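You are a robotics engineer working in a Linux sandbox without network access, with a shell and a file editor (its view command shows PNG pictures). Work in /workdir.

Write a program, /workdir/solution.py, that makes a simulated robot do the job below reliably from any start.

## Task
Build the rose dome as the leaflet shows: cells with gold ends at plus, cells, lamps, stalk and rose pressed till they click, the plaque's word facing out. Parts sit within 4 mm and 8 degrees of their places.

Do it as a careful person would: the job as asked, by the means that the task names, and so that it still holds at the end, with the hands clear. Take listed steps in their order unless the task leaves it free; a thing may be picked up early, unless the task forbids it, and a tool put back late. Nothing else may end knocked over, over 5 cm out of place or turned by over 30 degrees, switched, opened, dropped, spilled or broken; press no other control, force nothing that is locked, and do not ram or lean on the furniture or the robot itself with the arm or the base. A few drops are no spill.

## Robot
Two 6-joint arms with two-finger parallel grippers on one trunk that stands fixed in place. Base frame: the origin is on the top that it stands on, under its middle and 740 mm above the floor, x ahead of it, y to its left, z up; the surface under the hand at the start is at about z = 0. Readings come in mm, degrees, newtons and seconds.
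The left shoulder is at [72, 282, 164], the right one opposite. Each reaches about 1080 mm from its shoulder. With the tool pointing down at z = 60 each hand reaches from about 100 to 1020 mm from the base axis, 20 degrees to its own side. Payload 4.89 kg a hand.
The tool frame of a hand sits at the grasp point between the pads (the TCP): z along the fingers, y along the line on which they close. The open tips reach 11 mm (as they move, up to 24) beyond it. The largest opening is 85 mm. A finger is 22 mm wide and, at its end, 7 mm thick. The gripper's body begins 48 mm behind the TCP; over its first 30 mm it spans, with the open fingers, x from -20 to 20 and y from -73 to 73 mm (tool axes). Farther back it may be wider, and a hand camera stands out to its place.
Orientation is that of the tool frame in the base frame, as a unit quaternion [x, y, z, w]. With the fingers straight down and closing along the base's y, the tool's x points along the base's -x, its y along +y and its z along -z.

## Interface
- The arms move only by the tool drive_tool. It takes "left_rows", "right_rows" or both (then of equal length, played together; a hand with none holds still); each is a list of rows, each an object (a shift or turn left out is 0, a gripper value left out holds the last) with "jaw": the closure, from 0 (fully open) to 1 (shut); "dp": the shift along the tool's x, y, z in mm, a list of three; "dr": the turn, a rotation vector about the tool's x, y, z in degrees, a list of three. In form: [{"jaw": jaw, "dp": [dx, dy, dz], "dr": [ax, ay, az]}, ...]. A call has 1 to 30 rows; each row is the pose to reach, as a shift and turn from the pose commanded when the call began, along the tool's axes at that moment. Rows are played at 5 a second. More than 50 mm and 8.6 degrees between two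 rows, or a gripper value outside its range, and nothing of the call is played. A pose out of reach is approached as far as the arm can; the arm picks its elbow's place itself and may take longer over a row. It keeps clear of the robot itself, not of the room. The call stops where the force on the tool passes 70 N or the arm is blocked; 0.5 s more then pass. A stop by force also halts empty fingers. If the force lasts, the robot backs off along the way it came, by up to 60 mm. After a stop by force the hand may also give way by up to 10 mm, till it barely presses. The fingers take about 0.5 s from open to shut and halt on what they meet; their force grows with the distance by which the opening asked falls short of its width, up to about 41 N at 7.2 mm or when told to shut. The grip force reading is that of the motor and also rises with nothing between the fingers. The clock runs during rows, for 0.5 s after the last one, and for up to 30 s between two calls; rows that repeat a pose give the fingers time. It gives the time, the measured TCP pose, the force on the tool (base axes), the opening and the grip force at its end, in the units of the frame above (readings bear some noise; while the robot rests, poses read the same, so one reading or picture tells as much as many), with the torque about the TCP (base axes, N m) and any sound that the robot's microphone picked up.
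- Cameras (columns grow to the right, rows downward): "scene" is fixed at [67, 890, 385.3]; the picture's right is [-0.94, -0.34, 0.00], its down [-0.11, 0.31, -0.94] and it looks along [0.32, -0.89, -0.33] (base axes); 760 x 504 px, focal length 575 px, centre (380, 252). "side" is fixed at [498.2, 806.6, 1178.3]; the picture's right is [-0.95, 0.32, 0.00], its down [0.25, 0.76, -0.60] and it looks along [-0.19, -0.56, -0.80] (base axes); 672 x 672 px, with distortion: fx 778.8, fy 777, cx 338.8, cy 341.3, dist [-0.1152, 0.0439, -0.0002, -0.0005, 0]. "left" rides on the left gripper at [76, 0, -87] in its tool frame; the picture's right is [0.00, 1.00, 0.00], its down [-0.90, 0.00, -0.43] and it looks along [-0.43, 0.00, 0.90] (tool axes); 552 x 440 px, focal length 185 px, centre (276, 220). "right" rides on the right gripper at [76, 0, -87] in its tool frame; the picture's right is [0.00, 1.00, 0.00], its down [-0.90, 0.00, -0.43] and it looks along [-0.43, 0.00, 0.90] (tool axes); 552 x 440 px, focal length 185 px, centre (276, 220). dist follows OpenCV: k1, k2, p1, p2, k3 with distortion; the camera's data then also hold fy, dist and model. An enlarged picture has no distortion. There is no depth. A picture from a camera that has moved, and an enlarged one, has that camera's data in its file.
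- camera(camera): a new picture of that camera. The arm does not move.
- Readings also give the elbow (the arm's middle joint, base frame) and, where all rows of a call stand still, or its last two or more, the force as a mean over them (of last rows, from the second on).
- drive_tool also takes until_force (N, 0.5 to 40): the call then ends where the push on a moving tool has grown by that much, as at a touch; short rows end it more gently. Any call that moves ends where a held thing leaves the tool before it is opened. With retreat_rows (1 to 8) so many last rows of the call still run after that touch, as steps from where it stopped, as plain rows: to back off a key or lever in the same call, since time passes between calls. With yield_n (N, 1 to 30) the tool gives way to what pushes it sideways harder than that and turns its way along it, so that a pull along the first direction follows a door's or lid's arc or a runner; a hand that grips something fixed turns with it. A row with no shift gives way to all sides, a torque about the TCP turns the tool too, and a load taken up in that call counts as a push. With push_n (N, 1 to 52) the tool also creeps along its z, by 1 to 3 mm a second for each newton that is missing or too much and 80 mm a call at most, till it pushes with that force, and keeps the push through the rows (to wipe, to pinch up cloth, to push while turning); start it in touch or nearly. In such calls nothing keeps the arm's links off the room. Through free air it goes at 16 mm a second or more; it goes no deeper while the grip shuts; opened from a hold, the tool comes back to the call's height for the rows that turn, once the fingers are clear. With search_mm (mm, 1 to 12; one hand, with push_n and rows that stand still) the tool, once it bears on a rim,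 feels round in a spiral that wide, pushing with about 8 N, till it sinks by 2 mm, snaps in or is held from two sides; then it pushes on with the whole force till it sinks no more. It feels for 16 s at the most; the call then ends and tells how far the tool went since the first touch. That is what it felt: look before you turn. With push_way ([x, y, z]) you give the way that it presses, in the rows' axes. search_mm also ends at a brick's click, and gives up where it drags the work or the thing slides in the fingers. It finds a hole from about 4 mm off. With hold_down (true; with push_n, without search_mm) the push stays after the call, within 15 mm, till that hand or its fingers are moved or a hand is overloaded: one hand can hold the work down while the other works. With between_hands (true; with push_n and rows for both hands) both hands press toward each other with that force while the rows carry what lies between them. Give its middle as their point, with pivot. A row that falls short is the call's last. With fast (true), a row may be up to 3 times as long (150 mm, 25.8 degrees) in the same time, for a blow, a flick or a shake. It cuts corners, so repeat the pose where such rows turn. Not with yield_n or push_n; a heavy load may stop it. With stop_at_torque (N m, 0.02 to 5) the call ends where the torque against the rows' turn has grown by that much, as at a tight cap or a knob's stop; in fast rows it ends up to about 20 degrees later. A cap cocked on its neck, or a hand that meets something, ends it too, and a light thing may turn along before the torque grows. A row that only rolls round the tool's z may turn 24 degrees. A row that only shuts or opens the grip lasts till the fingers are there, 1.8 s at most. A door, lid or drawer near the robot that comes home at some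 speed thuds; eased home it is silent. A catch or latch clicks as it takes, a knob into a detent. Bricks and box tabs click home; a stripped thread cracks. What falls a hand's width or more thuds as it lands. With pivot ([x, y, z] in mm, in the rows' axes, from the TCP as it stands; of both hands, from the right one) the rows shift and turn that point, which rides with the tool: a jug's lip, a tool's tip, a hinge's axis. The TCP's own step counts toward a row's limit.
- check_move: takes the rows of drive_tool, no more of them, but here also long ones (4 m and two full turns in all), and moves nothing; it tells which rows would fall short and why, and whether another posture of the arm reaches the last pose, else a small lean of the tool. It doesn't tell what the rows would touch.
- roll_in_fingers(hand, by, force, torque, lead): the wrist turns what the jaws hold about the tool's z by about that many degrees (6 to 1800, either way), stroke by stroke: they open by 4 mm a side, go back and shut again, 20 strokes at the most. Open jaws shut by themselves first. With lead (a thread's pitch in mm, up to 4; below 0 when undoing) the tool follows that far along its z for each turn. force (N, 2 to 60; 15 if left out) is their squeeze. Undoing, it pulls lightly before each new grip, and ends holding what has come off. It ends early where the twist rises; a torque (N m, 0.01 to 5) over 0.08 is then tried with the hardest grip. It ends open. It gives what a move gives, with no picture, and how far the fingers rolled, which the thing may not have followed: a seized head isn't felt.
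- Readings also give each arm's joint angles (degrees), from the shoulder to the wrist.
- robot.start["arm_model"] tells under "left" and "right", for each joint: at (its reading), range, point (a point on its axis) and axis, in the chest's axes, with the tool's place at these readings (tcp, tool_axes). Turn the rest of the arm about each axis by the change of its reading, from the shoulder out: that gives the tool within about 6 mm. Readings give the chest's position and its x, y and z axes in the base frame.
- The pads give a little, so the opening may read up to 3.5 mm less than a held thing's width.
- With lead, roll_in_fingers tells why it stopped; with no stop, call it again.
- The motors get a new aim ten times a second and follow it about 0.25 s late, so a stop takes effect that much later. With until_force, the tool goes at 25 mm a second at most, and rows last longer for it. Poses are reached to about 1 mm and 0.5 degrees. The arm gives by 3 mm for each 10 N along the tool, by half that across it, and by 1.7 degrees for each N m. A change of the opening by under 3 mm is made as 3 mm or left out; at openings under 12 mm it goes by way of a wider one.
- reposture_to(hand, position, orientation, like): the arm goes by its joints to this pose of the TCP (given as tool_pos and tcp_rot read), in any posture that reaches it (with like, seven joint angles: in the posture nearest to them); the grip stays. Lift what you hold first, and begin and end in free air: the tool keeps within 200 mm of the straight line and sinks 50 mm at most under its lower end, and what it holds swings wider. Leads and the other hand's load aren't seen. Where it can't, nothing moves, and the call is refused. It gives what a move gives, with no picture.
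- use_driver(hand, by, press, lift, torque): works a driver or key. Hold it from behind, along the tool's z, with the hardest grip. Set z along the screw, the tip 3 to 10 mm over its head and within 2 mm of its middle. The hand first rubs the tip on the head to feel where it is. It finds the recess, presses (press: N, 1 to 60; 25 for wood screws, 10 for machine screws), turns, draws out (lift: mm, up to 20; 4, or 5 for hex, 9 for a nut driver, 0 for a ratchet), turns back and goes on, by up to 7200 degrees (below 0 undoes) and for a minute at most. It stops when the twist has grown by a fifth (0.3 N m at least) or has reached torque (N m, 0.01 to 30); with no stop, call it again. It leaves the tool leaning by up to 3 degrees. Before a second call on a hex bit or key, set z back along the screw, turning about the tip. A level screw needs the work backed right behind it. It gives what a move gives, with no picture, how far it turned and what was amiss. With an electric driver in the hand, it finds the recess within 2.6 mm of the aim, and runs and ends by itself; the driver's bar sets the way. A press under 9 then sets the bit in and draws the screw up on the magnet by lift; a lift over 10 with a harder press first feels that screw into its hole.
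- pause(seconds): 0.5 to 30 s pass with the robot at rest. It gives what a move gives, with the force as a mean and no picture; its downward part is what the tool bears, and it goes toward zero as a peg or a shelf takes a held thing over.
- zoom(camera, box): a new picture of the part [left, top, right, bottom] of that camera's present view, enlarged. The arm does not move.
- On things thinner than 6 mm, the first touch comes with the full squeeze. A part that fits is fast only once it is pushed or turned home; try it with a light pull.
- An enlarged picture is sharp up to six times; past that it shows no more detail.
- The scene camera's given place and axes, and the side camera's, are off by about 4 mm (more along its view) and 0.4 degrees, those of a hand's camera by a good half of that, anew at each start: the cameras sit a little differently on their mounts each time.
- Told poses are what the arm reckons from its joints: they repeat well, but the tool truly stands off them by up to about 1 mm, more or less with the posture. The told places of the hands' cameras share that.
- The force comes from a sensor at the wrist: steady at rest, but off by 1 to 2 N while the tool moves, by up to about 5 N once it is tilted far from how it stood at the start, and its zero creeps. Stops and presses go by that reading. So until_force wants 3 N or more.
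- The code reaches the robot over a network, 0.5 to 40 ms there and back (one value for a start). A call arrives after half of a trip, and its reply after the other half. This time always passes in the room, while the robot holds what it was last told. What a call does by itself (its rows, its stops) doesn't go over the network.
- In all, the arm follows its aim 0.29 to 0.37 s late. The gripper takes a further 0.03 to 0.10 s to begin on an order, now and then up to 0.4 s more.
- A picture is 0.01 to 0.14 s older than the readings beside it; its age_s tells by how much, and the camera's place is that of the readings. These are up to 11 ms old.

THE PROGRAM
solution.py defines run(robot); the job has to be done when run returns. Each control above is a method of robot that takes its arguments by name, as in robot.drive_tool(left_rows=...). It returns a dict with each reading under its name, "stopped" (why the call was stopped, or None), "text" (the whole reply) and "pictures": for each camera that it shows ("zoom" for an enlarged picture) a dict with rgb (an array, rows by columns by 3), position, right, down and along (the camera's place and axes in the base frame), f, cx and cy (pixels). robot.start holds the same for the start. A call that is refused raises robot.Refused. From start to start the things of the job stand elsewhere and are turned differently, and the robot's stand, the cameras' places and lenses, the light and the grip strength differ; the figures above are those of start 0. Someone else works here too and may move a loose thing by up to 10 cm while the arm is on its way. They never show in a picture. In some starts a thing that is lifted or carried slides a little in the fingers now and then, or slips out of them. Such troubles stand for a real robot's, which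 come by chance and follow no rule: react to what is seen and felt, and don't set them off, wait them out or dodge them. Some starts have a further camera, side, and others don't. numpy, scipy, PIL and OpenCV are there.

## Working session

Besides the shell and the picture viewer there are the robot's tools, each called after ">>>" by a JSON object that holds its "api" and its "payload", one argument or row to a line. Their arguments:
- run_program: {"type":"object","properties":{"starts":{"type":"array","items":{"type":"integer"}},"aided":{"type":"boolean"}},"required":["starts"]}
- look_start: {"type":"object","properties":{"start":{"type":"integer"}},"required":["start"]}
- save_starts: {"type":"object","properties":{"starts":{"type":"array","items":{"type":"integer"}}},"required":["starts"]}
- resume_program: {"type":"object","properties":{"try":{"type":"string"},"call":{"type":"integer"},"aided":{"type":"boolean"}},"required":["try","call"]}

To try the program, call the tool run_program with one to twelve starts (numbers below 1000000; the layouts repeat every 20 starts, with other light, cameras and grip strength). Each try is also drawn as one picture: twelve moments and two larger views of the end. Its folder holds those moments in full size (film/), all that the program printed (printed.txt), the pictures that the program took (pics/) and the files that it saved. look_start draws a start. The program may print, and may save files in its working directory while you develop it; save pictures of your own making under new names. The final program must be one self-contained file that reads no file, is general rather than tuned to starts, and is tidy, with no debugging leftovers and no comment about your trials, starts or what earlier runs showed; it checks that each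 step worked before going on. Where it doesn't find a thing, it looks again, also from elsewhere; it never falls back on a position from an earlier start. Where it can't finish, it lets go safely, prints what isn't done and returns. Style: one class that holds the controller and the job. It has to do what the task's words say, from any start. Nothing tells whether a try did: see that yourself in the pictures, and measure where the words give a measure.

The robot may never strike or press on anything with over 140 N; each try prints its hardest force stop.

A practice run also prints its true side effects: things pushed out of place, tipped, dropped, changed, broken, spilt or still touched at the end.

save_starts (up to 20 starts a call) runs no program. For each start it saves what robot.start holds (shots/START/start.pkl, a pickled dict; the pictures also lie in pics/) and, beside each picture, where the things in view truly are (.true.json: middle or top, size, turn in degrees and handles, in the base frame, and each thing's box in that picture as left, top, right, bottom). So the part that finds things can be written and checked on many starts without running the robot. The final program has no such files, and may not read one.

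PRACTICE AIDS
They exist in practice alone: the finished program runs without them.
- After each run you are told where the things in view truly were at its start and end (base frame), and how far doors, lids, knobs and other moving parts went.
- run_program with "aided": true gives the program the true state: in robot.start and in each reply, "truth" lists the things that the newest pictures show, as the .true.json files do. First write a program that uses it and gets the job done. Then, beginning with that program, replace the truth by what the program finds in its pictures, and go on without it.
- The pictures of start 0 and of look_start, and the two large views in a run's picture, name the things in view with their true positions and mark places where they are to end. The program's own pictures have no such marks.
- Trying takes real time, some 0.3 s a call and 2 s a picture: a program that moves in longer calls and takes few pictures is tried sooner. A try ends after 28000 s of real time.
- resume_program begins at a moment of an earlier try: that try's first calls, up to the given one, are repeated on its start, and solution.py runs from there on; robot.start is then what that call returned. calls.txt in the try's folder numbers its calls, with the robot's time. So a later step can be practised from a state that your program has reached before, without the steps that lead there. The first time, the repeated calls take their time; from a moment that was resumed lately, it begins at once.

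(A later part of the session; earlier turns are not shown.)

```bash
cd /workdir; cut -c1-220 runs/024*/log.txt | head -120
```

```text
#12 t8 r9 update_things left 
  -> deck[489 361  15]0.95 cell[250 252  13]0.84 cell[250 342  12]0.77 stalk[252 338  44]0.61 lamp[311 203  12]0.78 lamp[513 214  12]0.65
#12 t8 r11 update_things right 
  -> dome[ 440 -245  161]0.63 deck[489 361  15]0.95 rose[ 216 -184   38]0.88 collar[ 310 -310   15]0.91 cell[250 252  13]0.84 cell[250 342  12]0.77 stalk[ 329 -189   44]0.76 lamp[311 203  12]0.78 lamp[513 214  12]0.65 pl
#12 t8 r12 calibrate right
  #27 calibrate base sup 0.91 moved [-5.  -3.9  0. ] [0.  0.  0.1] [305.7   0.7  15. ] err [-0.3  0.7 -0. ] tilt 0.0/0 dyaw -0.5
#27 t40 r29 calibrate left
  #41 calibrate base sup 0.9 moved [-0.1  0.6  0. ] [ 0. -0. -0.] [305.2   0.9  15. ] err [-0.8  0.9  0. ] tilt 0.0/0 dyaw -0.5
#41 t67 r45 try_part cell 
#47 t72 r48 update_things left 
  -> dome[ 440 -245  161]0.63 deck[488 361  12]0.93 rose[ 216 -184   38]0.88 collar[ 310 -310   15]0.91 cell[251 253  13]0.88 cell[251 344  12]0.77 stalk[ 329 -189   44]0.76 lamp[311 205  11]0.83 lamp[511 214  11]0.76 pl
    check: left hand would fall short: row 11, 12 (row 11: the arm would meet the robot's body; short by 4.0 mm and 2.0 degrees; no clear posture reaches the last pose from here; it
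    check: left hand would fall short: row 14, 15, 16 (row 14: the arm would meet the robot's body; short by 4.0 mm and 0.0 degrees; no clear posture reaches the last pose from here
    check: left hand would fall short: row 15, 16 (row 15: the arm would meet the robot's body; short by 34.0 mm and 0.0 degrees; no clear posture reaches the last pose from here; i
  #60 examine cell sup 0.87 moved [-3.1  0.3  0.2] [-0.2 -3.6  0.8] [250.9 245.9  15.4] err [-0.1  0.9  0.4] tilt 90.7/11
  #60 examine cell sup 0.89 moved [-0.  0.  0.] [ -0.  -0. -12.] [251.  245.9  15.4] err [-0.   0.9  0.4] tilt 90.6/11
#60 t87 r59 direct_grasp left cell  
  -> price 3.0 open 26 tilt 1 az 90
#62 t87 r60 pick left cell 
    #64 l [252.4 248.5  84. ] F [-0.1  0.2 -0.1] w 26.3 0.0  
    #65 l [250.6 245.3  80.2] F [0.7 0.3 0.1] w 26.3 0.1  
  #66 pick cell sup 0.83 moved [0.  0.1 0.8] [ 0.1 -0.1 -0. ] [251.  245.1  15.4] err [0.  0.1 0.4] tilt 90.5/11
    #67 l [251.  245.4  53.5] F [0.7 0.2 0.5] w 26.3 0.0  
    #68 l [250.9 245.4  35. ] F [0.3 0.4 0.3] w 26.3 0.1  
    #69 l [250.9 245.4  35. ] F [0.6 0.2 0.3] w 14.0 31.4  
    #70 l [250.7 245.5  75.6] F [ 0.6  0.1 -0.7] w 14.0 31.3  
#70 t105 r71 insert left 
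    #73 l [276.9  82.   92.8] F [ 0.5  0.5 -0.2] w 14.0 31.5  
    #74 l [269.8  23.1  62.7] F [ 0.  -0.1  0.4] w 14.0 31.7  
  #75 check_grip cell sup 0.56 moved [1.  0.2 0.6] [ 0.  -0.1  0.7] [269.2  25.7  42.4] err [-0.8  1.7 -0.6] tilt 90.1/11
  #76 aim_at_base base sup 0.8 moved [ 0.3  0.5 -0. ] [ 0.  -0.  -0.1] [304.9   1.4  15. ] err [-1.1  1.4  0. ] tilt 0.0/0 dyaw -0.6
    #77 l [268.7  22.7  63.6] F [0.4 0.  0. ] w 14.0 31.9  
    #78 l [268.8  22.6  50.2] F [ 1.1 -0.3  0.1] w 14.0 31.5  
    #79 l [268.7  22.7  35.9] F [ 1.1 -0.2 -2.2] w 14.0 32.1  TOUCH
    #80 l [268.7  23.   35.9] F [ 0.1 -0.6  3. ] w 14.0 31.4  
    #81 l [268.8  23.   35.8] F [-0.9  1.   8.5] w 14.0 32.1  
    #82 l [269.   22.9  33.2] F [-0.6  0.9  7.6] w 14.0 31.7 snap 
  press cell touch 2.13 end -0.57 off [0.2 0.3] True
#82 t124 r91 let_go left 15
    #83 l [269.   22.9  33.2] F [0.  0.3 2.9] w 14.0 31.2  
    #84 l [269.   23.   33.5] F [ 2.8 -1.3  0.7] w 14.0 7.9  
    #85 l [268.2  23.1  77.7] F [ 0.5 -0.4 -4.4] w 14.0 7.9  
#85 t128 r95 try_part cell 
#91 t133 r103 update_things left 
  -> dome[ 440 -245  161]0.63 rose[ 216 -184   38]0.88 collar[ 310 -310   15]0.91 cell[251 343  12]0.82 stalk[ 329 -189   44]0.76 lamp[311 205  11]0.82 plaque[ 247 -306   27]0.93
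    check: left hand would fall short: row 1, 2, 3, 4, 5, 6, 7, 8, 9, 10, 11, 12, 13, 14, 15, 16 (row 1: the arm would meet the robot's body; short by 2.0 mm and 19.0 degrees; anoth
    check: left hand would fall short: row 1, 2, 3, 4, 5, 6, 7, 8, 9, 10, 11, 12, 13, 14, 15, 16 (row 1: the arm would meet the robot's body; short by 81.0 mm and 0.0 degrees; anoth
    check: left hand would fall short: row 1, 2, 3, 4, 5, 6, 7, 8, 9, 10, 11, 12, 13, 14, 15, 16 (row 1: the arm would meet the robot's body; short by 111.0 mm and 0.0 degrees; anot
    check: left hand would fall short: row 1, 2, 3, 4, 5, 6, 7, 8, 9, 10, 11, 12, 13, 14, 15, 16 (row 1: the arm would meet the robot's body; short by 1.0 mm and 17.0 degrees; anoth
    check: left hand would fall short: row 1, 2, 3, 4, 5, 6, 7, 8, 9, 10, 11, 12, 13, 14, 15, 16 (row 1: the arm would meet the robot's body; short by 83.0 mm and 6.0 degrees; anoth
    check: left hand would fall short: row 1, 2, 3, 4, 5, 6, 7, 8, 9, 10, 11, 12, 13, 14, 15, 16 (row 1: the arm would meet the robot's body; short by 111.0 mm and 0.0 degrees; anot
    check: left hand would fall short: row 1, 2, 3, 4, 5, 6, 7, 8, 9, 10, 11, 12, 13, 14, 15, 16 (row 1: the arm would meet the robot's body; short by 2.0 mm and 24.0 degrees; anoth
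    check: left hand would fall short: row 1, 2, 3, 4, 5, 6, 7, 8, 9, 10, 11, 12, 13, 14, 15, 16 (row 1: the arm would meet the robot's body; short by 83.0 mm and 6.0 degrees; anoth
    check: left hand would fall short: row 1, 2, 3, 4, 5, 6, 7, 8, 9, 10, 11, 12, 13, 14, 15, 16 (row 1: the arm would meet the robot's body; short by 111.0 mm and 0.0 degrees; anot
  #106 examine cell sup 0.5 moved [-3.2  0.   1. ] [ 0.2 -0.8 -1.4] [250.6 335.5  15.9] err [-0.4  0.5  0.9] tilt 88.0/11
  #106 examine cell sup 0.49 moved [-0. -0.  0.] [ 0.   0.1 -1.3] [250.6 335.5  16. ] err [-0.4  0.5  1. ] tilt 87.7/11
#106 t145 r129 direct_grasp left cell  
    check: left hand would fall short: row 1, 2, 3, 4, 5, 6, 7, 8, 9, 10, 11, 12, 13, 14, 15, 16, 17, 18 (row 1: the arm would meet the robot's body; short by 2.0 mm and 19.0 degree
    check: left hand would fall short: row 1, 2, 3, 4, 5, 6, 7, 8, 9, 10, 11, 12, 13, 14, 15, 16, 17, 18 (row 1: the arm would meet the robot's body; short by 64.0 mm and 0.0 degree
    check: left hand would fall short: row 1, 2, 3, 4, 5, 6, 7, 8, 9, 10, 11, 12, 13, 14, 15, 16, 17, 18 (row 1: the arm would meet the robot's body; short by 100.0 mm and 0.0 degre
  -> price 3.3 open 26 tilt 8 az -90
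#111 t145 r134 pick left cell 
    #113 l [259.  336.9  80.7] F [-1.6 -3.1  1.1] w 21.2 0.1  
  #114 pick cell sup 0.03 moved [ 0.   1.9 -0. ] [-0.5  0.   0. ] [252.5 335.5  15.9] err [1.5 0.5 0.9] tilt 88.0/11
  !! pick the cell is no longer where it was
  !! try_part the cell is no longer where it was
#114 t150 r137 recover 
#116 t159 r147 try_part cell 
#122 t163 r154 update_things left 
  -> dome[ 440 -245  161]0.63 rose[ 216 -184   38]0.88 collar[ 310 -310   15]0.91 cell[251 344  13]0.81 stalk[ 329 -189   44]0.76 lamp[310 205  11]0.80 plaque[ 247 -306   27]0.93
    check: left hand would fall short: row 1, 2, 3, 4, 5, 6, 7, 8, 9, 10, 11, 12, 13, 14, 15, 16 (row 1: the arm would meet the robot's body; short by 2.0 mm and 18.0 degrees; anoth
    check: left hand would fall short: row 1, 2, 3, 4, 5, 6, 7, 8, 9, 10, 11, 12, 13, 14, 15, 16 (row 1: the arm would meet the robot's body; short by 80.0 mm and 0.0 degrees; anoth
    check: left hand would fall short: row 1, 2, 3, 4, 5, 6, 7, 8, 9, 10, 11, 12, 13, 14, 15, 16 (row 1: the arm would meet the robot's body; short by 109.0 mm and 0.0 degrees; anot
    check: left hand would fall short: row 1, 2, 3, 4, 5, 6, 7, 8, 9, 10, 11, 12, 13, 14, 15, 16 (row 1: the arm would meet the robot's body; short by 1.0 mm and 16.0 degrees; anoth
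    check: left hand would fall short: row 1, 2, 3, 4, 5, 6, 7, 8, 9, 10, 11, 12, 13, 14, 15, 16 (row 1: the arm would meet the robot's body; short by 82.0 mm and 6.0 degrees; anoth
    check: left hand would fall short: row 1, 2, 3, 4, 5, 6, 7, 8, 9, 10, 11, 12, 13, 14, 15, 16 (row 1: the arm would meet the robot's body; short by 109.0 mm and 0.0 degrees; anot
    check: left hand would fall short: row 1, 2, 3, 4, 5, 6, 7, 8, 9, 10, 11, 12, 13, 14, 15, 16 (row 1: the arm would meet the robot's body; short by 1.0 mm and 23.0 degrees; anoth
    check: left hand would fall short: row 1, 2, 3, 4, 5, 6, 7, 8, 9, 10, 11, 12, 13, 14, 15, 16 (row 1: the arm would meet the robot's body; short by 81.0 mm and 6.0 degrees; anoth
    check: left hand would fall short: row 1, 2, 3, 4, 5, 6, 7, 8, 9, 10, 11, 12, 13, 14, 15, 16 (row 1: the arm would meet the robot's body; short by 109.0 mm and 0.0 degrees; anot
  #137 examine cell sup 0.5 moved [-2.5 -0.1  1.2] [ 0.2 -1.2  0.5] [250.7 335.7  15.5] err [-0.3  0.7  0.5] tilt 87.8/11
  #137 examine cell sup 0.51 moved [0. 0. 0.] [-0.  -0.1  0.8] [250.7 335.7  15.5] err [-0.3  0.7  0.5] tilt 87.5/11
#137 t177 r181 direct_grasp left cell  
    check: left hand would fall short: row 1, 2, 3, 4, 5, 6, 7, 8, 9, 10, 11, 12, 13, 14, 15, 16, 17, 18 (row 1: the arm would meet the robot's body; short by 2.0 mm and 19.0 degree
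    check: left hand would fall short: row 1, 2, 3, 4, 5, 6, 7, 8, 9, 10, 11, 12, 13, 14, 15, 16, 17, 18 (row 1: the arm would meet the robot's body; short by 63.0 mm and 0.0 degree
    check: left hand would fall short: row 1, 2, 3, 4, 5, 6, 7, 8, 9, 10, 11, 12, 13, 14, 15, 16, 17, 18 (row 1: the arm would meet the robot's body; short by 99.0 mm and 0.0 degree
  -> price 3.6 open 26 tilt 8 az -90
#142 t177 r186 pick left cell 
    #144 l [258.9 337.8  80.7] F [-2.6 -3.8  3. ] w 21.2 0.0  
  #145 pick cell sup 0.04 moved [ 0.   1.7 -0. ] [-0.5  0.   0. ] [252.4 335.7  15.5] err [1.4 0.7 0.5] tilt 87.5/11
  !! pick the cell is no longer where it was
  !! try_part the cell is no longer where it was
#145 t183 r189 recover 
#147 t192 r200 try_part cell 
#153 t196 r207 update_things left 
  -> dome[ 440 -245  161]0.63 rose[ 216 -184   38]0.88 collar[ 310 -310   15]0.91 cell[252 344  12]0.86 stalk[ 329 -189   44]0.76 lamp[313 205  11]0.82 lamp[548 295  11]0.49 plaque[ 247 -306   27]0.93
    check: left hand would fall short: row 1, 2, 3, 4, 5, 6, 7, 8, 9, 10, 11, 12, 13, 14, 15, 16 (row 1: the arm would meet the robot's body; short by 2.0 mm and 18.0 degrees; anoth
    check: left hand would fall short: row 1, 2, 3, 4, 5, 6, 7, 8, 9, 10, 11, 12, 13, 14, 15, 16 (row 1: the arm would meet the robot's body; short by 72.0 mm and 0.0 degrees; anoth
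    check: left hand would fall short: row 1, 2, 3, 4, 5, 6, 7, 8, 9, 10, 11, 12, 13, 14, 15, 16 (row 1: the arm would meet the robot's body; short by 72.0 mm and 0.0 degrees; anoth
    check: left hand would fall short: row 1, 2, 3, 4, 5, 6, 7, 8, 9, 10, 11, 12, 13, 14, 15, 16 (row 1: the arm would meet the robot's body; short by 2.0 mm and 17.0 degrees; anoth
    check: left hand would fall short: row 1, 2, 3, 4, 5, 6, 7, 8, 9, 10, 11, 12, 13, 14, 15, 16 (row 1: the arm would meet the robot's body; short by 72.0 mm and 0.0 degrees; anoth
    check: left hand would fall short: row 1, 2, 3, 4, 5, 6, 7, 8, 9, 10, 11, 12, 13, 14, 15, 16 (row 1: the arm would meet the robot's body; short by 103.0 mm and 0.0 degrees; anot
    check: left hand would fall short: row 1, 2, 3, 4, 5, 6, 7, 8, 9, 10, 11, 12, 13, 14, 15, 16 (row 1: the arm would meet the robot's body; short by 1.0 mm and 15.0 degrees; anoth
    check: left hand would fall short: row 1, 2, 3, 4, 5, 6, 7, 8, 9, 10, 11, 12, 13, 14, 15, 16 (row 1: the arm would meet the robot's body; short by 75.0 mm and 5.0 degrees; anoth
    check: left hand would fall short: row 1, 2, 3, 4, 5, 6, 7, 8, 9, 10, 11, 12, 13, 14, 15, 16 (row 1: the arm would meet the robot's body; short by 103.0 mm and 0.0 degrees; anot
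    check: left hand would fall short: row 1, 2, 3, 4, 5, 6, 7, 8, 9, 10, 11, 12, 13, 14, 15, 16 (row 1: the arm would meet the robot's body; short by 1.0 mm and 21.0 degrees; anoth
    check: left hand would fall short: row 1, 2, 3, 4, 5, 6, 7, 8, 9, 10, 11, 12, 13, 14, 15, 16 (row 1: the arm would meet the robot's body; short by 74.0 mm and 5.0 degrees; anoth
    check: left hand would fall short: row 1, 2, 3, 4, 5, 6, 7, 8, 9, 10, 11, 12, 13, 14, 15, 16 (row 1: the arm would meet the robot's body; short by 103.0 mm and 0.0 degrees; anot
  #171 examine cell sup 0.5 moved [-2.9 -1.   1. ] [-0.2 -2.1  2.3] [250.7 336.3  15.1] err [-0.3  1.3  0.1] tilt 88.1/11
  #171 examine cell sup 0.5 moved [ 0.2 -0.  -0. ] [ 0.   0.7 -0.2] [250.7 336.3  15. ] err [-0.3  1.3 -0. ] tilt 88.9/11
#171 t207 r235 direct_grasp left cell  
    check: left hand would fall short: row 1, 2, 3, 4, 5, 6, 7, 8, 9, 10, 11, 12, 13, 14, 15, 16, 17, 18 (row 1: the arm would meet the robot's body; short by 2.0 mm and 17.0 degree
    check: left hand would fall short: row 1, 2, 3, 4, 5, 6, 7, 8, 9, 10, 11, 12, 13, 14, 15, 16, 17, 18 (row 1: the arm would meet the robot's body; short by 54.0 mm and 0.0 degree
    check: left hand would fall short: row 1, 2, 3, 4, 5, 6, 7, 8, 9, 10, 11, 12, 13, 14, 15, 16, 17, 18 (row 1: the arm would meet the robot's body; short by 90.0 mm and 0.0 degree
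  -> price 4.2 open 26 tilt 8 az -90
#176 t207 r239 pick left cell 
    #178 l [259.4 337.8  80. ] F [-0.8 -2.9  1.6] w 21.6 0.0  
  #179 pick cell sup 0.01 moved [-0.  -0.1 -0. ] [ 0. -0. -0.] [250.6 336.3  15. ] err [-0.4  1.3 -0. ] tilt 88.9/11
  !! pick the cell is no longer where it was
  !! try_part the cell is no longer where it was
#179 t213 r243 recover 
```

View /workdir/runs/024_start7/film.png

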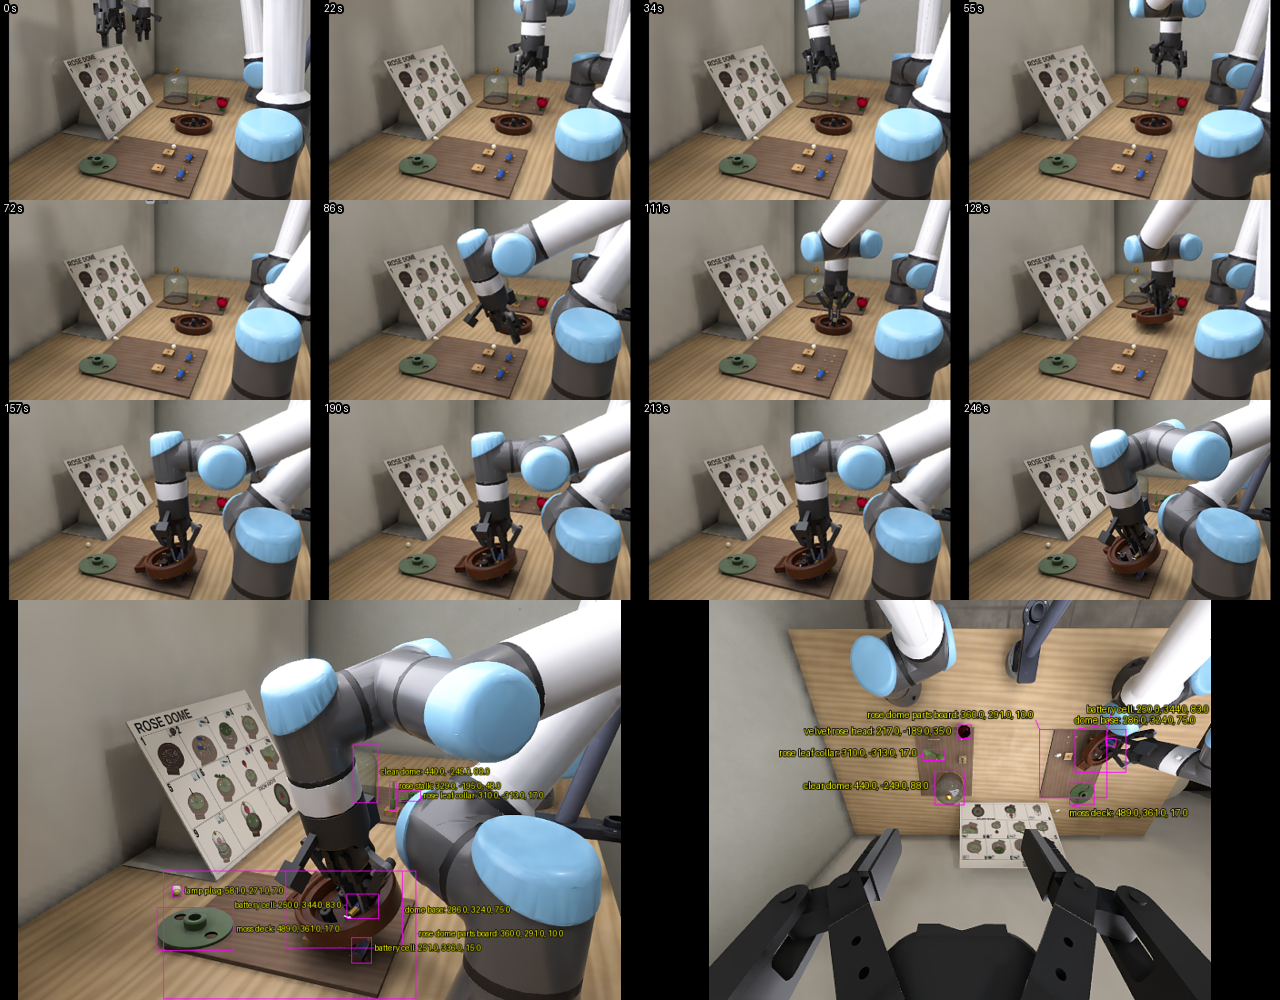

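```bash
cd /workdir; for r in 009 010 011 012; do echo == $r; grep -n -i -E "cell|snap" runs/${r}*/printed.txt | head -5; head -42 runs/${r}*/printed.txt | cut -c1-170; done; cat dev/base1.py | head -90
```

```text
== 009
4:  TRUTH battery cell [([251.0, 335.0, 15.0], -90.0, 11, [7.0, 23.0]), ([271.0, 22.0, 18.0], 58.0, 11, [10.0, 27.0])]
7:move l t30 [271.   21.8  35.7] err [-0.1  0.   3.2] 0.2 F [-1.1, 1.5, 6.2] w 14.0 32.1  {'heard': 'snap'}
9:  TRUTH battery cell [([251.0, 335.0, 15.0], -90.0, 11, [7.0, 23.0]), ([271.0, 22.0, 13.0], 58.0, 11, [5.0, 22.0])]
12:  TRUTH battery cell [([251.0, 335.0, 15.0], -90.0, 11, [7.0, 23.0]), ([264.0, 27.0, 13.0], 57.0, 0, [6.0, 20.0])]
25:  TRUTH battery cell [([251.0, 335.0, 15.0], -90.0, 11, [7.0, 23.0]), ([264.0, 27.0, 13.0], 57.0, 2, [6.0, 20.0])]
[294.5513507    7.15391007   0.        ]
move l t25 [270.9  21.8  40. ] err [-0.2  0.   0. ] 0.2 F [1.0, 0.2, -0.5] w 14.0 31.6 stopped in row 10 (left hand): TOUCH {'stopped in row 10 (left hand)': "the force o
pause l t26 [270.9  21.8  40. ] err [-0.2  0.   0. ] 0.2 F [0.5, -0.1, -0.6] w 14.0 31.2  
  TRUTH battery cell [([251.0, 335.0, 15.0], -90.0, 11, [7.0, 23.0]), ([271.0, 22.0, 18.0], 58.0, 11, [10.0, 27.0])]
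move l t27 [270.9  21.8  40. ] err [-0.2  0.   2.5] 0.2 F [-1.0, 1.3, 5.9] w 14.0 31.7  
move l t29 [270.8  21.8  38.8] err [-0.3  0.   3.8] 0.2 F [-1.4, 2.0, 9.4] w 14.0 32.3  
move l t30 [271.   21.8  35.7] err [-0.1  0.   3.2] 0.2 F [-1.1, 1.5, 6.2] w 14.0 32.1  {'heard': 'snap'}
move l t31 [270.4  21.8  35.2] err [-0.7  0.   5.2] 0.2 F [-1.9, 3.0, 11.4] w 14.0 31.1  
  TRUTH battery cell [([251.0, 335.0, 15.0], -90.0, 11, [7.0, 23.0]), ([271.0, 22.0, 13.0], 58.0, 11, [5.0, 22.0])]
jaw 18 l t33 [270.4  22.5  35.1] err [-0.7  0.7  5.1] 0.2 F [-1.7, 1.8, 1.3] w 16.6 0.0  
move l t35 [271.4  22.2  70.7] err [0.3 0.4 0.7] 0.2 F [0.6, 0.3, -0.7] w 18.0 0.2  
  TRUTH battery cell [([251.0, 335.0, 15.0], -90.0, 11, [7.0, 23.0]), ([264.0, 27.0, 13.0], 57.0, 0, [6.0, 20.0])]
  TRUTH dome base [([298.0, 4.0, 15.0], 56.0, 0, [0.0, 30.0])]
jaw 0 l t36 [271.4  22.3  70.6] err [0.3 0.5 0.6] 0.2 F [0.7, 0.5, -0.5] w 0.0 25.6  
move l t40 [270.   22.5  44.1] err [-1.1  0.7  0. ] 0.2 F [0.9, 0.1, 0.0] w 0.0 25.8 stopped in row 16 (left hand): TOUCH {'stopped in row 16 (left hand)': "the force on 
pause l t41 [270.5  22.2  44.5] err [-0.6  0.4  0.4] 0.2 F [-2.4, 1.3, 1.9] w 0.0 25.5  
move l t42 [270.1  22.4  43.6] err [-1.   0.6  1.5] 0.2 F [-1.6, 1.5, 3.1] w 0.0 25.4  
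move l t44 [270.3  22.3  43.3] err [-0.8  0.5  3.2] 0.2 F [-4.8, 1.5, 8.4] w 0.0 26.1  
move l t45 [270.3  22.3  43.3] err [-0.8  0.5  5.2] 0.3 F [-5.8, 2.8, 14.2] w 0.0 25.7  
move l t46 [270.2  22.3  43.2] err [-0.9  0.5  7.1] 0.2 F [-7.4, 3.5, 19.4] w 0.0 25.7  
move l t47 [270.3  22.3  43.2] err [-0.8  0.5  9.1] 0.2 F [-8.3, 4.5, 25.5] w 0.0 25.4  
move l t48 [270.2  22.3  43.1] err [-0.9  0.5 11. ] 0.3 F [-9.7, 6.1, 31.2] w 0.0 25.9  
move l t50 [270.2  22.3  43.1] err [-0.9  0.5 13. ] 0.3 F [-11.3, 7.6, 36.6] w 0.0 26.5  
move l t51 [270.4  22.1 100.1] err [-0.7  0.3  0.1] 0.3 F [0.8, -0.3, 0.2] w 0.0 26.3  
  TRUTH battery cell [([251.0, 335.0, 15.0], -90.0, 11, [7.0, 23.0]), ([264.0, 27.0, 13.0], 57.0, 2, [6.0, 20.0])]
  TRUTH dome base [([299.0, 4.0, 15.0], 56.0, 0, [0.0, 30.0])]
move l t54 [350.2 149.9 150.6] err [ 0.2 -0.1  0.6] 0.4 F [0.4, 0.3, 0.1] w 0.0 25.7  
move l t74 [318.1  -6.8  48.2] err [0.1 0.7 0. ] 0.2 F [0.6, -0.1, 0.6] w 14.0 32.3 stopped in row 6 (left hand): TOUCH {'stopped in row 6 (left hand)': "the force on the
pause l t75 [318.1  -6.9  48.4] err [0.1 0.6 0.2] 0.2 F [0.4, -0.1, 0.5] w 14.0 32.7  
  TRUTH battery cell [([318.0, -6.0, 27.0], 58.0, 7, [18.0, 36.0]), ([264.0, 27.0, 13.0], 57.0, 2, [6.0, 21.0])]
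jaw 18 l t76 [317.2  -7.2  48.6] err [-0.8  0.3  0.4] 0.2 F [0.5, 0.3, 0.6] w 18.0 0.0  
move l t78 [317.2  -7.2  88.4] err [-0.8  0.3  0.2] 0.2 F [0.6, 0.5, -0.2] w 18.0 0.2  
  TRUTH battery cell [([319.0, -8.0, 23.0], 59.0, 21, [11.0, 36.0]), ([264.0, 27.0, 13.0], 57.0, 2, [6.0, 21.0])]
  TRUTH dome base [([299.0, 4.0, 15.0], 56.0, 0, [0.0, 30.0])]
jaw 0 l t79 [317.2  -7.2  88.4] err [-0.8  0.3  0.2] 0.2 F [0.5, -0.1, -0.2] w 0.0 25.3  
move l t83 [317.7  -7.2  57.1] err [-0.3  0.3  0.5] 0.2 F [1.1, 0.3, 0.8] w 0.0 26.5  
move l t84 [317.8  -7.4  56.1] err [-0.2  0.1  0. ] 0.2 F [0.6, -0.3, 1.5] w 0.0 25.7 stopped in row 4 (left hand): TOUCH {'stopped in row 4 (left hand)': "the force on t
pause l t85 [317.8  -7.4  56.1] err [-0.2  0.1  0. ] 0.2 F [0.8, -0.4, 1.5] w 0.0 25.7  
move l t87 [318.1  -7.5  55.8] err [ 0.1 -0.   1.7] 0.2 F [0.2, 0.4, 5.7] w 0.0 22.1  
move l t88 [318.   -7.5  55.7] err [ 0.  -0.   3.6] 0.4 F [-1.0, -1.1, 10.4] w 0.0 21.9  
move l t89 [318.   -7.5  55.7] err [ 0.  -0.   5.6] 0.4 F [-2.1, -0.5, 15.7] w 0.0 22.0  
move l t90 [318.   -7.6  55.6] err [ 0.  -0.1  7.5] 0.5 F [-2.8, 0.8, 20.9] w 0.0 21.9  
== 010
6:move l t30 [271.   22.1  37.6] err [-0.1  0.3  4. ] 0.3 F [-2.0, 2.3, 9.1] w 14.0 31.9  {'heard': 'snap'}
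10:  TRUTH battery cell [([251.0, 335.0, 15.0], -90.0, 11, [7.0, 23.0]), ([271.0, 23.0, 14.0], 58.0, 20, [5.0, 23.0])]
16:move l t62 [318.9  -7.6  37.5] err [-0.1 -0.1  4. ] 0.3 F [0.3, -1.6, 8.2] w 13.7 31.4  {'heard': 'snap'}
20:  TRUTH battery cell [([318.0, -6.0, 14.0], 58.0, 4, [6.0, 22.0]), ([270.0, 24.0, 14.0], 58.0, 20, [5.0, 23.0])]
[294.5513507    7.15391007   0.        ]
move l t25 [270.9  21.9  41.6] err [-0.2  0.1  0. ] 0.4 F [0.9, -0.4, -0.4] w 14.0 31.6 stopped in row 10 (left hand): TOUCH 
move l t26 [270.9  21.9  41.6] err [-0.2  0.1  2. ] 0.4 F [-0.2, 0.8, 3.2] w 14.0 32.0  
move l t28 [270.9  21.9  41.6] err [-0.2  0.1  4. ] 0.4 F [-1.2, 1.9, 8.7] w 14.0 31.6  
move l t29 [271.   22.1  38. ] err [-0.1  0.3  2.4] 0.3 F [-1.7, 1.8, 6.0] w 14.0 31.9  
move l t30 [271.   22.1  37.6] err [-0.1  0.3  4. ] 0.3 F [-2.0, 2.3, 9.1] w 14.0 31.9  {'heard': 'snap'}
move l t31 [271.   22.1  37.5] err [-0.1  0.3  0.9] 0.3 F [-0.5, 1.2, 3.3] w 14.0 32.0  
jaw 15 l t32 [271.9  21.4  37.9] err [ 0.8 -0.4  1.3] 0.1 F [1.0, 0.3, 3.1] w 14.0 0.7  
move l t34 [270.8  22.2  76.8] err [-0.3  0.4  0.2] 0.4 F [0.5, 0.4, -0.6] w 13.7 0.3  
  TRUTH battery cell [([251.0, 335.0, 15.0], -90.0, 11, [7.0, 23.0]), ([271.0, 23.0, 14.0], 58.0, 20, [5.0, 23.0])]
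  TRUTH dome base [([307.0, 0.0, 15.0], 58.0, 0, [0.0, 30.0])]
move l t57 [318.7  -7.9  41.5] err [-0.3 -0.4  0. ] 0.3 F [0.7, -0.5, -0.6] w 13.7 31.9 stopped in row 10 (left hand): TOUCH 
move l t59 [318.7  -7.7  41.5] err [-0.3 -0.2  2. ] 0.3 F [0.6, -2.6, 2.5] w 13.7 31.8  
move l t60 [318.7  -7.8  41.5] err [-0.3 -0.3  4. ] 0.3 F [-0.9, 1.1, 8.3] w 13.7 32.2  
move l t61 [318.9  -7.8  38.6] err [-0.1 -0.3  3.1] 0.1 F [-0.2, 0.8, 5.9] w 13.7 31.9  
move l t62 [318.9  -7.6  37.5] err [-0.1 -0.1  4. ] 0.3 F [0.3, -1.6, 8.2] w 13.7 31.4  {'heard': 'snap'}
move l t63 [318.9  -7.7  37.5] err [-0.1 -0.2  1. ] 0.3 F [0.7, -0.2, 1.0] w 13.7 31.7  
jaw 15 l t64 [317.9  -6.6  38.1] err [-1.1  0.9  1.6] 0.3 F [-2.4, 2.4, 2.4] w 14.0 1.4  
move l t66 [318.4  -7.   77. ] err [-0.6  0.5  0.5] 0.3 F [0.0, -0.1, 0.0] w 13.7 0.1  
  TRUTH battery cell [([318.0, -6.0, 14.0], 58.0, 4, [6.0, 22.0]), ([270.0, 24.0, 14.0], 58.0, 20, [5.0, 23.0])]
  TRUTH dome base [([305.0, 2.0, 15.0], 57.0, 0, [0.0, 30.0])]
jaw 0 l t75 [489.  359.7  38.7] err [ 0.  -0.3  0.7] 0.2 F [0.5, -0.4, 0.3] w 30.2 31.0  
move l t84 [293.1   9.7  54.5] err [-0.6  0.3  0. ] 0.1 F [0.5, -0.4, 1.6] w 30.2 31.4 stopped in row 10 (left hand): TOUCH 
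jaw 45 l t85 [293.1   9.7  54.5] err [-0.6  0.3  0. ] 0.1 F [0.3, -0.1, 0.8] w 44.6 0.1  
  TRUTH moss deck [([293.0, 10.0, 33.0], -123.0, 0, [24.0, 42.0])]
  TRUTH dome base [([305.0, 2.0, 15.0], 57.0, 0, [0.0, 30.0])]
lamp az -74.0
left hand would fall short: row 1, 2 (row 1: the arm would meet the robot's body; short by 14.0 mm and 6.0 degrees; another posture of the arm reaches the last pose)
move l t91 [314.9 222.2  95.7] err [0. 0. 0.] 0.0 F [1.5, -0.5, 0.4] w 25.6 0.0  {'left hand out of reach, approached as far as the arm can': "row 8 (row 8: the arm would
move l t92 [314.9 222.2  94.6] err [0. 0. 0.] 0.0 F [1.1, -0.2, 0.7] w 25.6 0.0  {'left hand out of reach, approached as far as the arm can': "row 2 (row 2: the arm would
jaw 0 l t93 [314.9 222.2  94.5] err [ 0.   0.  -0.1] 0.0 F [1.0, -0.1, 0.3] w 0.0 26.3  
  TRUTH lamp plug [([312.0, 202.0, 15.0], -164.0, 90, [8.0, 22.0]), ([596.0, 302.0, 7.0], 46.0, 90, [0.0, 15.0])]
pin now [ 5.34916921e-17  1.50970644e-16 -1.00000000e+00]
  TRUTH lamp plug [([312.0, 202.0, 15.0], -164.0, 90, [8.0, 22.0]), ([596.0, 302.0, 7.0], 46.0, 90, [0.0, 15.0])]
S [274.07094207 -20.83951347  28.        ]
move l t107 [264.3  -4.7  52.8] err [-0.4 -0.1  0. ] 0.3 F [1.9, 0.0, 1.5] w 0.0 26.0 stopped in row 16 (left hand): TOUCH 
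pause l t108 [264.3  -4.7  52.8] err [-0.4 -0.1  0. ] 0.2 F [1.8, 0.1, 0.8] w 0.0 25.2  
  TRUTH lamp plug [([312.0, 202.0, 15.0], -164.0, 90, [8.0, 22.0]), ([596.0, 302.0, 7.0], 46.0, 90, [0.0, 15.0])]
move l t109 [264.4  -4.7  52.8] err [-0.3 -0.1  1.5] 0.4 F [1.6, -0.1, 3.1] w 0.0 25.6  
move l t110 [264.3  -4.6  52.7] err [-0.4 -0.   2.9] 0.5 F [1.4, 0.3, 8.3] w 0.0 25.8  
move l t112 [264.3  -4.5  52.6] err [-0.4  0.1  4.3] 0.6 F [1.2, 0.4, 11.2] w 0.0 25.5  
move l t113 [264.2  -4.5  52.5] err [-0.5  0.1  5.7] 0.9 F [1.1, 0.2, 17.2] w 0.0 26.2  
== 011
28:move r t131 [319.8  56.7  53.4] err [0.4 0.4 7.2] 0.7 F [-1.5, -5.1, 20.4] w 13.7 31.4  {'heard': 'snap'}
  TRUTH lamp plug [([312.0, 202.0, 15.0], -164.0, 90, [8.0, 22.0]), ([596.0, 302.0, 7.0], 46.0, 90, [0.0, 15.0])]
  TRUTH dome base [([305.0, 2.0, 15.0], 57.0, 0, [0.0, 30.0])]
  TRUTH rose stalk [([329.0, -195.0, 48.0], -90.0, 0, [10.0, 86.0])]
  TRUTH rose leaf collar [([310.0, -313.0, 17.0], -112.0, 0, [8.0, 25.0])]
  TRUTH velvet rose head [([217.0, -189.0, 35.0], 111.0, 0, [8.0, 61.0])]
  TRUTH brass plaque [([249.0, -309.0, 22.0], -90.0, 0, [8.0, 36.0])]
  TRUTH clear dome [([440.0, -249.0, 88.0], -109.0, 0, [8.0, 168.0])]
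every row is in reach
move r t102 [306.8 220.5  32.2] err [ 0.3 -0.6 -0.7] 0.2 F [0.8, -2.1, 0.8] w 25.6 0.0  
jaw 0 r t103 [306.8 220.5  32.2] err [ 0.3 -0.6 -0.7] 0.2 F [0.9, -2.4, 1.1] w 14.0 32.0  
  TRUTH lamp plug [([312.0, 203.0, 96.0], -166.0, 90, [89.0, 103.0]), ([596.0, 302.0, 7.0], 46.0, 90, [0.0, 15.0])]
pin now [ 2.99882195e-16  1.28736258e-16 -1.00000000e+00]
move l t115 [359.9 306.1 261.5] err [0. 0. 0.] 0.0 F [1.3, 0.6, 0.2] w 44.6 0.0  {'left hand out of reach, approached as far as the arm can': 'row 5 (row 5: the arm would
  TRUTH lamp plug [([314.0, 39.0, 50.0], -1.0, 2, [35.0, 64.0]), ([596.0, 302.0, 7.0], 46.0, 90, [0.0, 15.0])]
S [313.28495259  39.54476742  30.        ]
move r t118 [319.4  56.2  61.2] err [ 0.  -0.1  0. ] 0.2 F [-0.5, -1.8, -0.2] w 14.0 32.0 stopped in row 11 (right hand): TOUCH 
pause r t119 [319.4  56.2  61.2] err [ 0.  -0.1  0. ] 0.2 F [-0.4, -1.9, -0.5] w 14.0 31.7  
  TRUTH lamp plug [([314.0, 40.0, 42.0], -1.0, 1, [28.0, 57.0]), ([596.0, 302.0, 7.0], 46.0, 90, [0.0, 15.0])]
move r t120 [319.4  56.2  61.2] err [ 0.  -0.1  1.5] 0.2 F [-0.6, -2.1, 2.3] w 14.0 32.1  
move r t121 [319.4  56.3  60.7] err [ 0.  -0.   2.5] 0.4 F [-0.7, -2.6, 4.9] w 14.0 31.7  
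move r t123 [319.4  56.2  59.3] err [ 0.  -0.1  2.6] 0.5 F [-0.7, -2.8, 6.5] w 14.0 32.0  
move r t124 [319.4  56.2  58.7] err [ 0.  -0.1  3.5] 0.5 F [-0.9, -3.0, 8.9] w 14.0 31.4  
move r t125 [319.5  56.3  58.6] err [ 0.1 -0.   4.9] 0.5 F [-0.9, -2.9, 11.2] w 14.0 31.8  
move r t126 [319.4  56.2  57.9] err [ 0.  -0.1  5.7] 0.6 F [-1.6, -3.6, 14.6] w 14.0 31.6  
move r t128 [319.4  56.2  57.4] err [ 0.  -0.1  6.7] 0.9 F [-1.5, -4.2, 18.0] w 14.0 31.6  
move r t129 [319.7  56.7  56.9] err [0.3 0.4 7.7] 0.9 F [-1.7, -4.6, 20.7] w 14.0 32.3  
move r t130 [319.7  56.7  54.5] err [0.3 0.4 6.8] 0.7 F [-1.9, -4.5, 18.6] w 13.7 31.8  
move r t131 [319.8  56.7  53.4] err [0.4 0.4 7.2] 0.7 F [-1.5, -5.1, 20.4] w 13.7 31.4  {'heard': 'snap'}
  TRUTH lamp plug [([314.0, 40.0, 35.0], -3.0, 3, [20.0, 50.0]), ([596.0, 302.0, 7.0], 46.0, 90, [0.0, 15.0])]
move r t132 [319.8  56.7  53.5] err [0.4 0.4 4.3] 0.5 F [-0.5, -3.8, 11.7] w 13.7 31.7  
jaw 22 r t134 [319.8  56.6  53.5] err [0.4 0.3 4.3] 0.4 F [0.9, -1.6, -0.3] w 22.3 0.0  
move r t135 [321.8  63.   58.7] err [0. 0. 0.] 0.0 F [0.2, -1.8, -1.0] w 22.3 0.1  {'right hand out of reach, approached as far as the arm can': 'row 1 (row 1: the arm wo
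  TRUTH lamp plug [([314.0, 40.0, 35.0], -3.0, 3, [20.0, 50.0]), ([596.0, 302.0, 7.0], 46.0, 90, [0.0, 15.0])]
  TRUTH dome base [([306.0, 2.0, 15.0], 57.0, 0, [0.0, 30.0])]
== 012
11:move r t164 [294.1   9.9  68.5] err [0.6 0.3 5.8] 0.2 F [-1.1, -2.6, 15.1] w 13.0 31.5  {'heard': 'snap'}
34:move r t217 [293.9  10.1 134. ] err [0.4 0.5 3.6] 0.3 F [-0.3, 0.5, 5.6] w 49.3 13.6  {'heard': 'snap'}
  TRUTH dome base [([306.0, 2.0, 15.0], 57.0, 0, [0.0, 30.0])]
jaw 0 r t146 [ 328.5 -194.9   58.9] err [-0.5  0.1 -0.1] 0.3 F [-0.4, -0.5, 0.2] w 13.0 31.5  
move r t155 [293.6   9.3  76.7] err [ 0.1 -0.3  0. ] 0.3 F [-0.3, -0.6, 0.1] w 13.0 32.0 stopped in row 10 (right hand): TOUCH 
  TRUTH rose stalk [([294.0, 10.0, 66.0], -90.0, 0, [28.0, 104.0])]
move r t156 [293.6   9.4  76.3] err [ 0.1 -0.2  1.6] 0.3 F [-1.3, -1.3, 4.8] w 13.0 32.0  
move r t158 [293.8   9.5  75.3] err [ 0.3 -0.1  2.6] 0.3 F [-1.7, -1.4, 7.2] w 13.0 31.0  
move r t159 [293.5   9.4  74.1] err [ 0.  -0.2  3.4] 0.3 F [-2.2, -2.0, 8.2] w 13.0 32.2  
move r t160 [293.4   9.5  73.3] err [-0.1 -0.1  4.6] 0.3 F [-2.6, -2.8, 11.4] w 13.0 32.0  
move r t161 [293.6   9.6  72.8] err [0.1 0.  6.1] 0.3 F [-2.8, -3.3, 14.5] w 13.0 32.0  
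move r t162 [294.1   9.8  72. ] err [0.6 0.2 7.3] 0.1 F [-1.3, -2.9, 17.3] w 13.0 32.1  
move r t164 [294.1   9.9  68.5] err [0.6 0.3 5.8] 0.2 F [-1.1, -2.6, 15.1] w 13.0 31.5  {'heard': 'snap'}
move r t165 [294.1   9.9  68.5] err [0.6 0.3 2.8] 0.3 F [0.1, -0.9, 7.1] w 13.0 32.2  
jaw 30 r t166 [294.1   9.9  68.5] err [0.6 0.3 2.8] 0.3 F [-0.9, -0.1, 0.3] w 29.5 0.0  
  TRUTH rose stalk [([295.0, 10.0, 58.0], -90.0, 2, [20.0, 96.0])]
  TRUTH dome base [([306.0, 2.0, 15.0], 57.0, 0, [0.0, 30.0])]
jaw 0 r t176 [ 309.8 -312.3   37.2] err [-0.2  0.7  0.2] 0.1 F [-0.3, -0.7, 1.1] w 13.0 31.6  
move r t187 [294.    9.9  83.9] err [0.5 0.3 0. ] 0.4 F [0.5, 0.2, 1.1] w 13.0 31.8 stopped in row 17 (right hand): TOUCH 
  TRUTH rose leaf collar [([294.0, 10.0, 63.0], -123.0, 1, [54.0, 72.0])]
move r t188 [294.    9.9  83.9] err [0.5 0.3 2. ] 0.4 F [-0.4, -0.9, 6.1] w 13.0 31.9  
move r t190 [294.1  10.   83.9] err [0.6 0.4 4. ] 0.5 F [-1.2, -1.8, 11.4] w 13.0 32.4  
jaw 30 r t191 [294.   10.   83.9] err [0.5 0.4 4. ] 0.4 F [0.7, 0.0, 0.5] w 29.9 0.1  
  TRUTH rose leaf collar [([295.0, 10.0, 63.0], -123.0, 1, [54.0, 72.0])]
  TRUTH dome base [([306.0, 2.0, 15.0], 57.0, 0, [0.0, 30.0])]
jaw 54 r t201 [ 217.2 -188.5   56.2] err [0.2 0.5 0.2] 0.3 F [-0.3, -0.3, -0.1] w 54.4 0.0  
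jaw 50 r t202 [ 217.2 -188.6   56.1] err [0.2 0.4 0.1] 0.3 F [-0.3, -0.4, -0.2] w 50.4 0.0  
jaw 47 r t204 [ 217.1 -188.5   56.9] err [0.1 0.5 0.9] 0.3 F [-0.9, 0.2, -0.4] w 49.3 3.6  
jaw 44 r t205 [ 217.1 -188.5   56.9] err [0.1 0.5 0.9] 0.3 F [-0.8, 0.3, -0.6] w 49.3 13.4  
  TRUTH velvet rose head [([218.0, -189.0, 179.0], 111.0, 0, [152.0, 205.0])]
move r t212 [293.8   9.9 138.4] err [0.3 0.3 0. ] 0.3 F [-0.7, -0.1, -0.6] w 49.3 14.1 stopped in row 9 (right hand): TOUCH 
  TRUTH velvet rose head [([294.0, 10.0, 116.0], 111.0, 0, [90.0, 143.0])]
move r t214 [293.9  10.  138.4] err [0.4 0.4 2. ] 0.3 F [-1.1, -0.7, 2.5] w 49.3 13.0  
move r t215 [294.1  10.2 137.7] err [0.6 0.6 3.3] 0.3 F [-0.7, -0.4, 5.9] w 49.3 13.6  
move r t216 [294.4  10.1 135.4] err [0.9 0.5 3. ] 0.3 F [-0.7, -0.3, 6.2] w 49.3 13.6  
move r t217 [293.9  10.1 134. ] err [0.4 0.5 3.6] 0.3 F [-0.3, 0.5, 5.6] w 49.3 13.6  {'heard': 'snap'}
move r t218 [294.2   9.4 134. ] err [ 0.7 -0.2  0.6] 0.3 F [-0.6, 1.1, -0.5] w 49.3 13.4  
jaw 70 r t220 [294.2   9.4 133.9] err [ 0.7 -0.2  0.5] 0.3 F [-0.7, 0.5, -0.5] w 69.8 0.0  
  TRUTH velvet rose head [([294.0, 9.0, 112.0], 111.0, 0, [85.0, 139.0])]
  TRUTH dome base [([306.0, 2.0, 15.0], 57.0, 0, [0.0, 30.0])]
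move r t227 [ 249.2 -308.9   57.3] err [0. 0. 0.] 0.0 F [-0.2, -0.2, -0.6] w 20.5 0.0  {'right hand out of reach, approached as far as the arm can': "row 8 (row 8: the ar
jaw 0 r t228 [ 249.1 -308.9   57. ] err [-0.1  0.  -0.3] 0.0 F [-0.7, 0.1, -0.1] w 2.2 25.3  
move r t230 [ 248.6 -308.7   87.3] err [0. 0. 0.] 0.0 F [0.0, 0.3, -0.7] w 0.0 23.2 stopped in row 5 (right hand): the held thing left the tool; the commanded pose is now
move r t241 [366.1 -37.4  39.6] err [ 0.5 -0.2  0. ] 0.2 F [0.7, 0.3, 0.7] w 0.0 23.8 stopped in row 26 (right hand): TOUCH 
import numpy as np, cv2, pickle, time
from scipy.spatial.transform import Rotation as Rot
CAM_P=np.array([76.,0,-87]); CAM_R=np.array([[0,1,0],[-0.9026,0,-0.4305],[-0.4305,0,0.9026]]).T
Z=np.array([0,0,1.])
def down(yaw=0,pitch=0):
    return (Rot.from_euler('z',yaw,degrees=True)*Rot.from_euler('y',-pitch,degrees=True)*Rot.from_quat([0,1,0,0])).as_matrix()
def rz(a): return Rot.from_euler('z',a,degrees=True).as_matrix()
def reach(w): return np.interp(w,[0,9,17,25,34.4,51,68.5,85],[23.8,24.2,24.1,23.8,23,20.7,16.9,10.8])
def wrap(a,m=360): return (a+m/2)%m-m/2
class B:
    def __init__(s,robot):
        s.r=robot; s.verbose=False; s.last=robot.start; s.cmd={h:s.pose(h) for h in ('left','right')}; s.T={}; s.note(robot.start)
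    def note(s,rep):
        names={}
        for t in rep.get('truth',[]): names.setdefault(t['name'],[]).append(t)
        s.T.update(names)
    def truth(s,*names):
        for c in ('left','right','side','scene'):
            try: rep=s.r.camera(camera=c)
            except Exception: continue
            s.note(rep)
            if all(any(n in t['name'] for t in rep['truth']) for n in names): break
        for n in names:
            for k,v in s.T.items():
                if n in k: print('  TRUTH',k,[(t['centre'],t['yaw'],t['tilt'],t['foot_top_z']) for t in v])
    def pose(s,h):
        return np.array(s.last[h+'_tool_pos']),Rot.from_quat(s.last[h+'_tcp_rot']).as_matrix()
    def show(s,t,h):
        L=s.last; q,Q=s.pose(h); p,R=s.cmd[h]
        extra={k:v for k,v in L.items() if not k.startswith(('left_','right_','chest','left j','right j','stop')) and k not in('text','pictures','time','truth','stopped')}
        if not s.verbose and not extra and not L['stopped']: return
        print(t,h[0],'t%.0f'%L['time'],q,'err',np.round(q-p,1),'%.1f'%np.degrees(Rot.from_matrix(Q.T@R).magnitude()),'F',L[h+'_contact_force'],'w',L[h+'_width'],L[h+'_finger_force'],(L['stopped'] or '').replace('the force on the tool changed by as much as was asked; the commanded pose now lies on the row\'s line, as far along as the tool got','TOUCH')[:150],extra or '')
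    def move(s,h,p,R=None,jaw=None,step=40,rest=1,**kw):
        p0,R0=s.cmd[h]
        if R is None: R=R0
        p=np.array(p,float)
        dp=R0.T@(p-p0); dr=Rot.from_matrix(R0.T@R).as_rotvec(degrees=True)
        n=int(max(1,np.ceil(np.linalg.norm(dp)/step),np.ceil(np.linalg.norm(dr)/8)))
        if n+rest>30:
            s.move(h,(p0+p)/2,R0@Rot.from_rotvec(dr/2,degrees=True).as_matrix(),jaw,step,0,**kw)
            if s.last['stopped']: return s.last
            return s.move(h,p,R,jaw,step,rest,**kw)
        rows=[dict(dp=list(dp*(i+1)/n),dr=list(dr*(i+1)/n)) for i in range(n)]
        rows+=[dict(rows[-1]) for _ in range(rest)]
        if jaw is not None:
            for r in rows: r['jaw']=float(jaw)
        s.last=s.r.drive_tool(**{h+'_rows':rows},**kw)
        s.cmd[h]=(p,R)
        if s.last['stopped'] or 'push_n' in kw or 'out of reach' in s.last['text']:
            q,Q=s.pose(h)
            if 'lies on the row' in (s.last['stopped'] or ''):
                d=p-p0; t=(q-p0)@d/(d@d); s.cmd[h]=(p0+t*d,R0@Rot.from_rotvec(dr*t,degrees=True).as_matrix())
            else: s.cmd[h]=(q,Q)
        s.show('move',h)
        return s.last
    def by(s,h,d,**kw): return s.move(h,s.cmd[h][0]+np.array(d,float),**kw)
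    def jaw(s,h,w):
        s.last=s.r.drive_tool(**{h+'_rows':[dict(jaw=float(np.clip(1-w/85,0,1)))]*3}); s.show('jaw %s'%w,h)
    def pause(s,h,t=.5):
        s.last=s.r.pause(seconds=t); s.show('pause',h)
    def campose(s,h,c,R):
        return s.move(h,np.array(c)-R@CAM_P,R)
    def save(s,name,pic):
        pickle.dump(pic,open(f'{name}.pkl','wb'))
    def zoomat(s,h,P,size,name):
        p,R=s.pose(h); d=(R@CAM_R).T@(np.array(P)-p-R@CAM_P)
        u=276+185*d[0]/d[2]; v=220+185*d[1]/d[2]; w=185*size/d[2]/2
        rep=s.r.zoom(camera=h,box=[int(max(0,u-w)),int(max(0,v-w*.8)),int(min(552,u+w)),int(min(440,v+w*.8))]); s.note(rep)
        s.save(name,rep['pictures']['zoom'])
    def own(s,h,name,size=70,z=25):
        p,R=s.pose(h); s.zoomat(h,p+R[:,2]*z,size,name)
    def look(b,h,P,dist,elev,az):
        R=down(az,64.5-elev); b.campose(h,np.array(P)-R@CAM_R[:,2]*dist,R)
    def base(s):
        t=s.T['dome base'][0]; R=rz(t['yaw']); return np.array(t['centre'])*[1,1,0]+R@[0,13.5,0],R,t['yaw']
    def check(s,h,poses):
        p0,R0=s.cmd[h]
        rows=[dict(dp=list(R0.T@(np.array(p)-p0)),dr=list(Rot.from_matrix(R0.T@R).as_rotvec(degrees=True))) for p,R in poses]
        return s.r.check_move(**{h+'_rows':rows})['text']
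    def press(s,h,fmax=30,d=2,n=12):
        for k in range(n):
            s.by(h,[0,0,-d],step=1)
            if 'heard' in s.last or s.last[h+'_contact_force'][2]>fmax: break
```

```bash
cd /workdir; sed -n 80,88p runs/024*/calls.txt | cut -c1-400; cat > solution.py <<'EOF'
def run(robot):
    def jaw(w,n=3):
        r=robot.drive_tool(left_rows=[dict(jaw=1-w/85)]*n)
        print(w,'->',r['left_width'],r['left_finger_force'],r['left_contact_force'],r['left_tool_pos'],r['stopped']);return r
    print(jaw(15)['text'][:1500])
    for w in (0,14,0,15,0,15.5,0,16,0,16.5,0,17,0,10,13,16,13,16.5):
        jaw(w)
EOF
```

```text
80 121.6 s drive_tool
81 122.8 s drive_tool
82 124.0 s drive_tool
83 125.1 s drive_tool
84 126.5 s drive_tool
85 128.5 s drive_tool
86 128.6 s check_move
87 133.4 s drive_tool
88 133.4 s zoom
```

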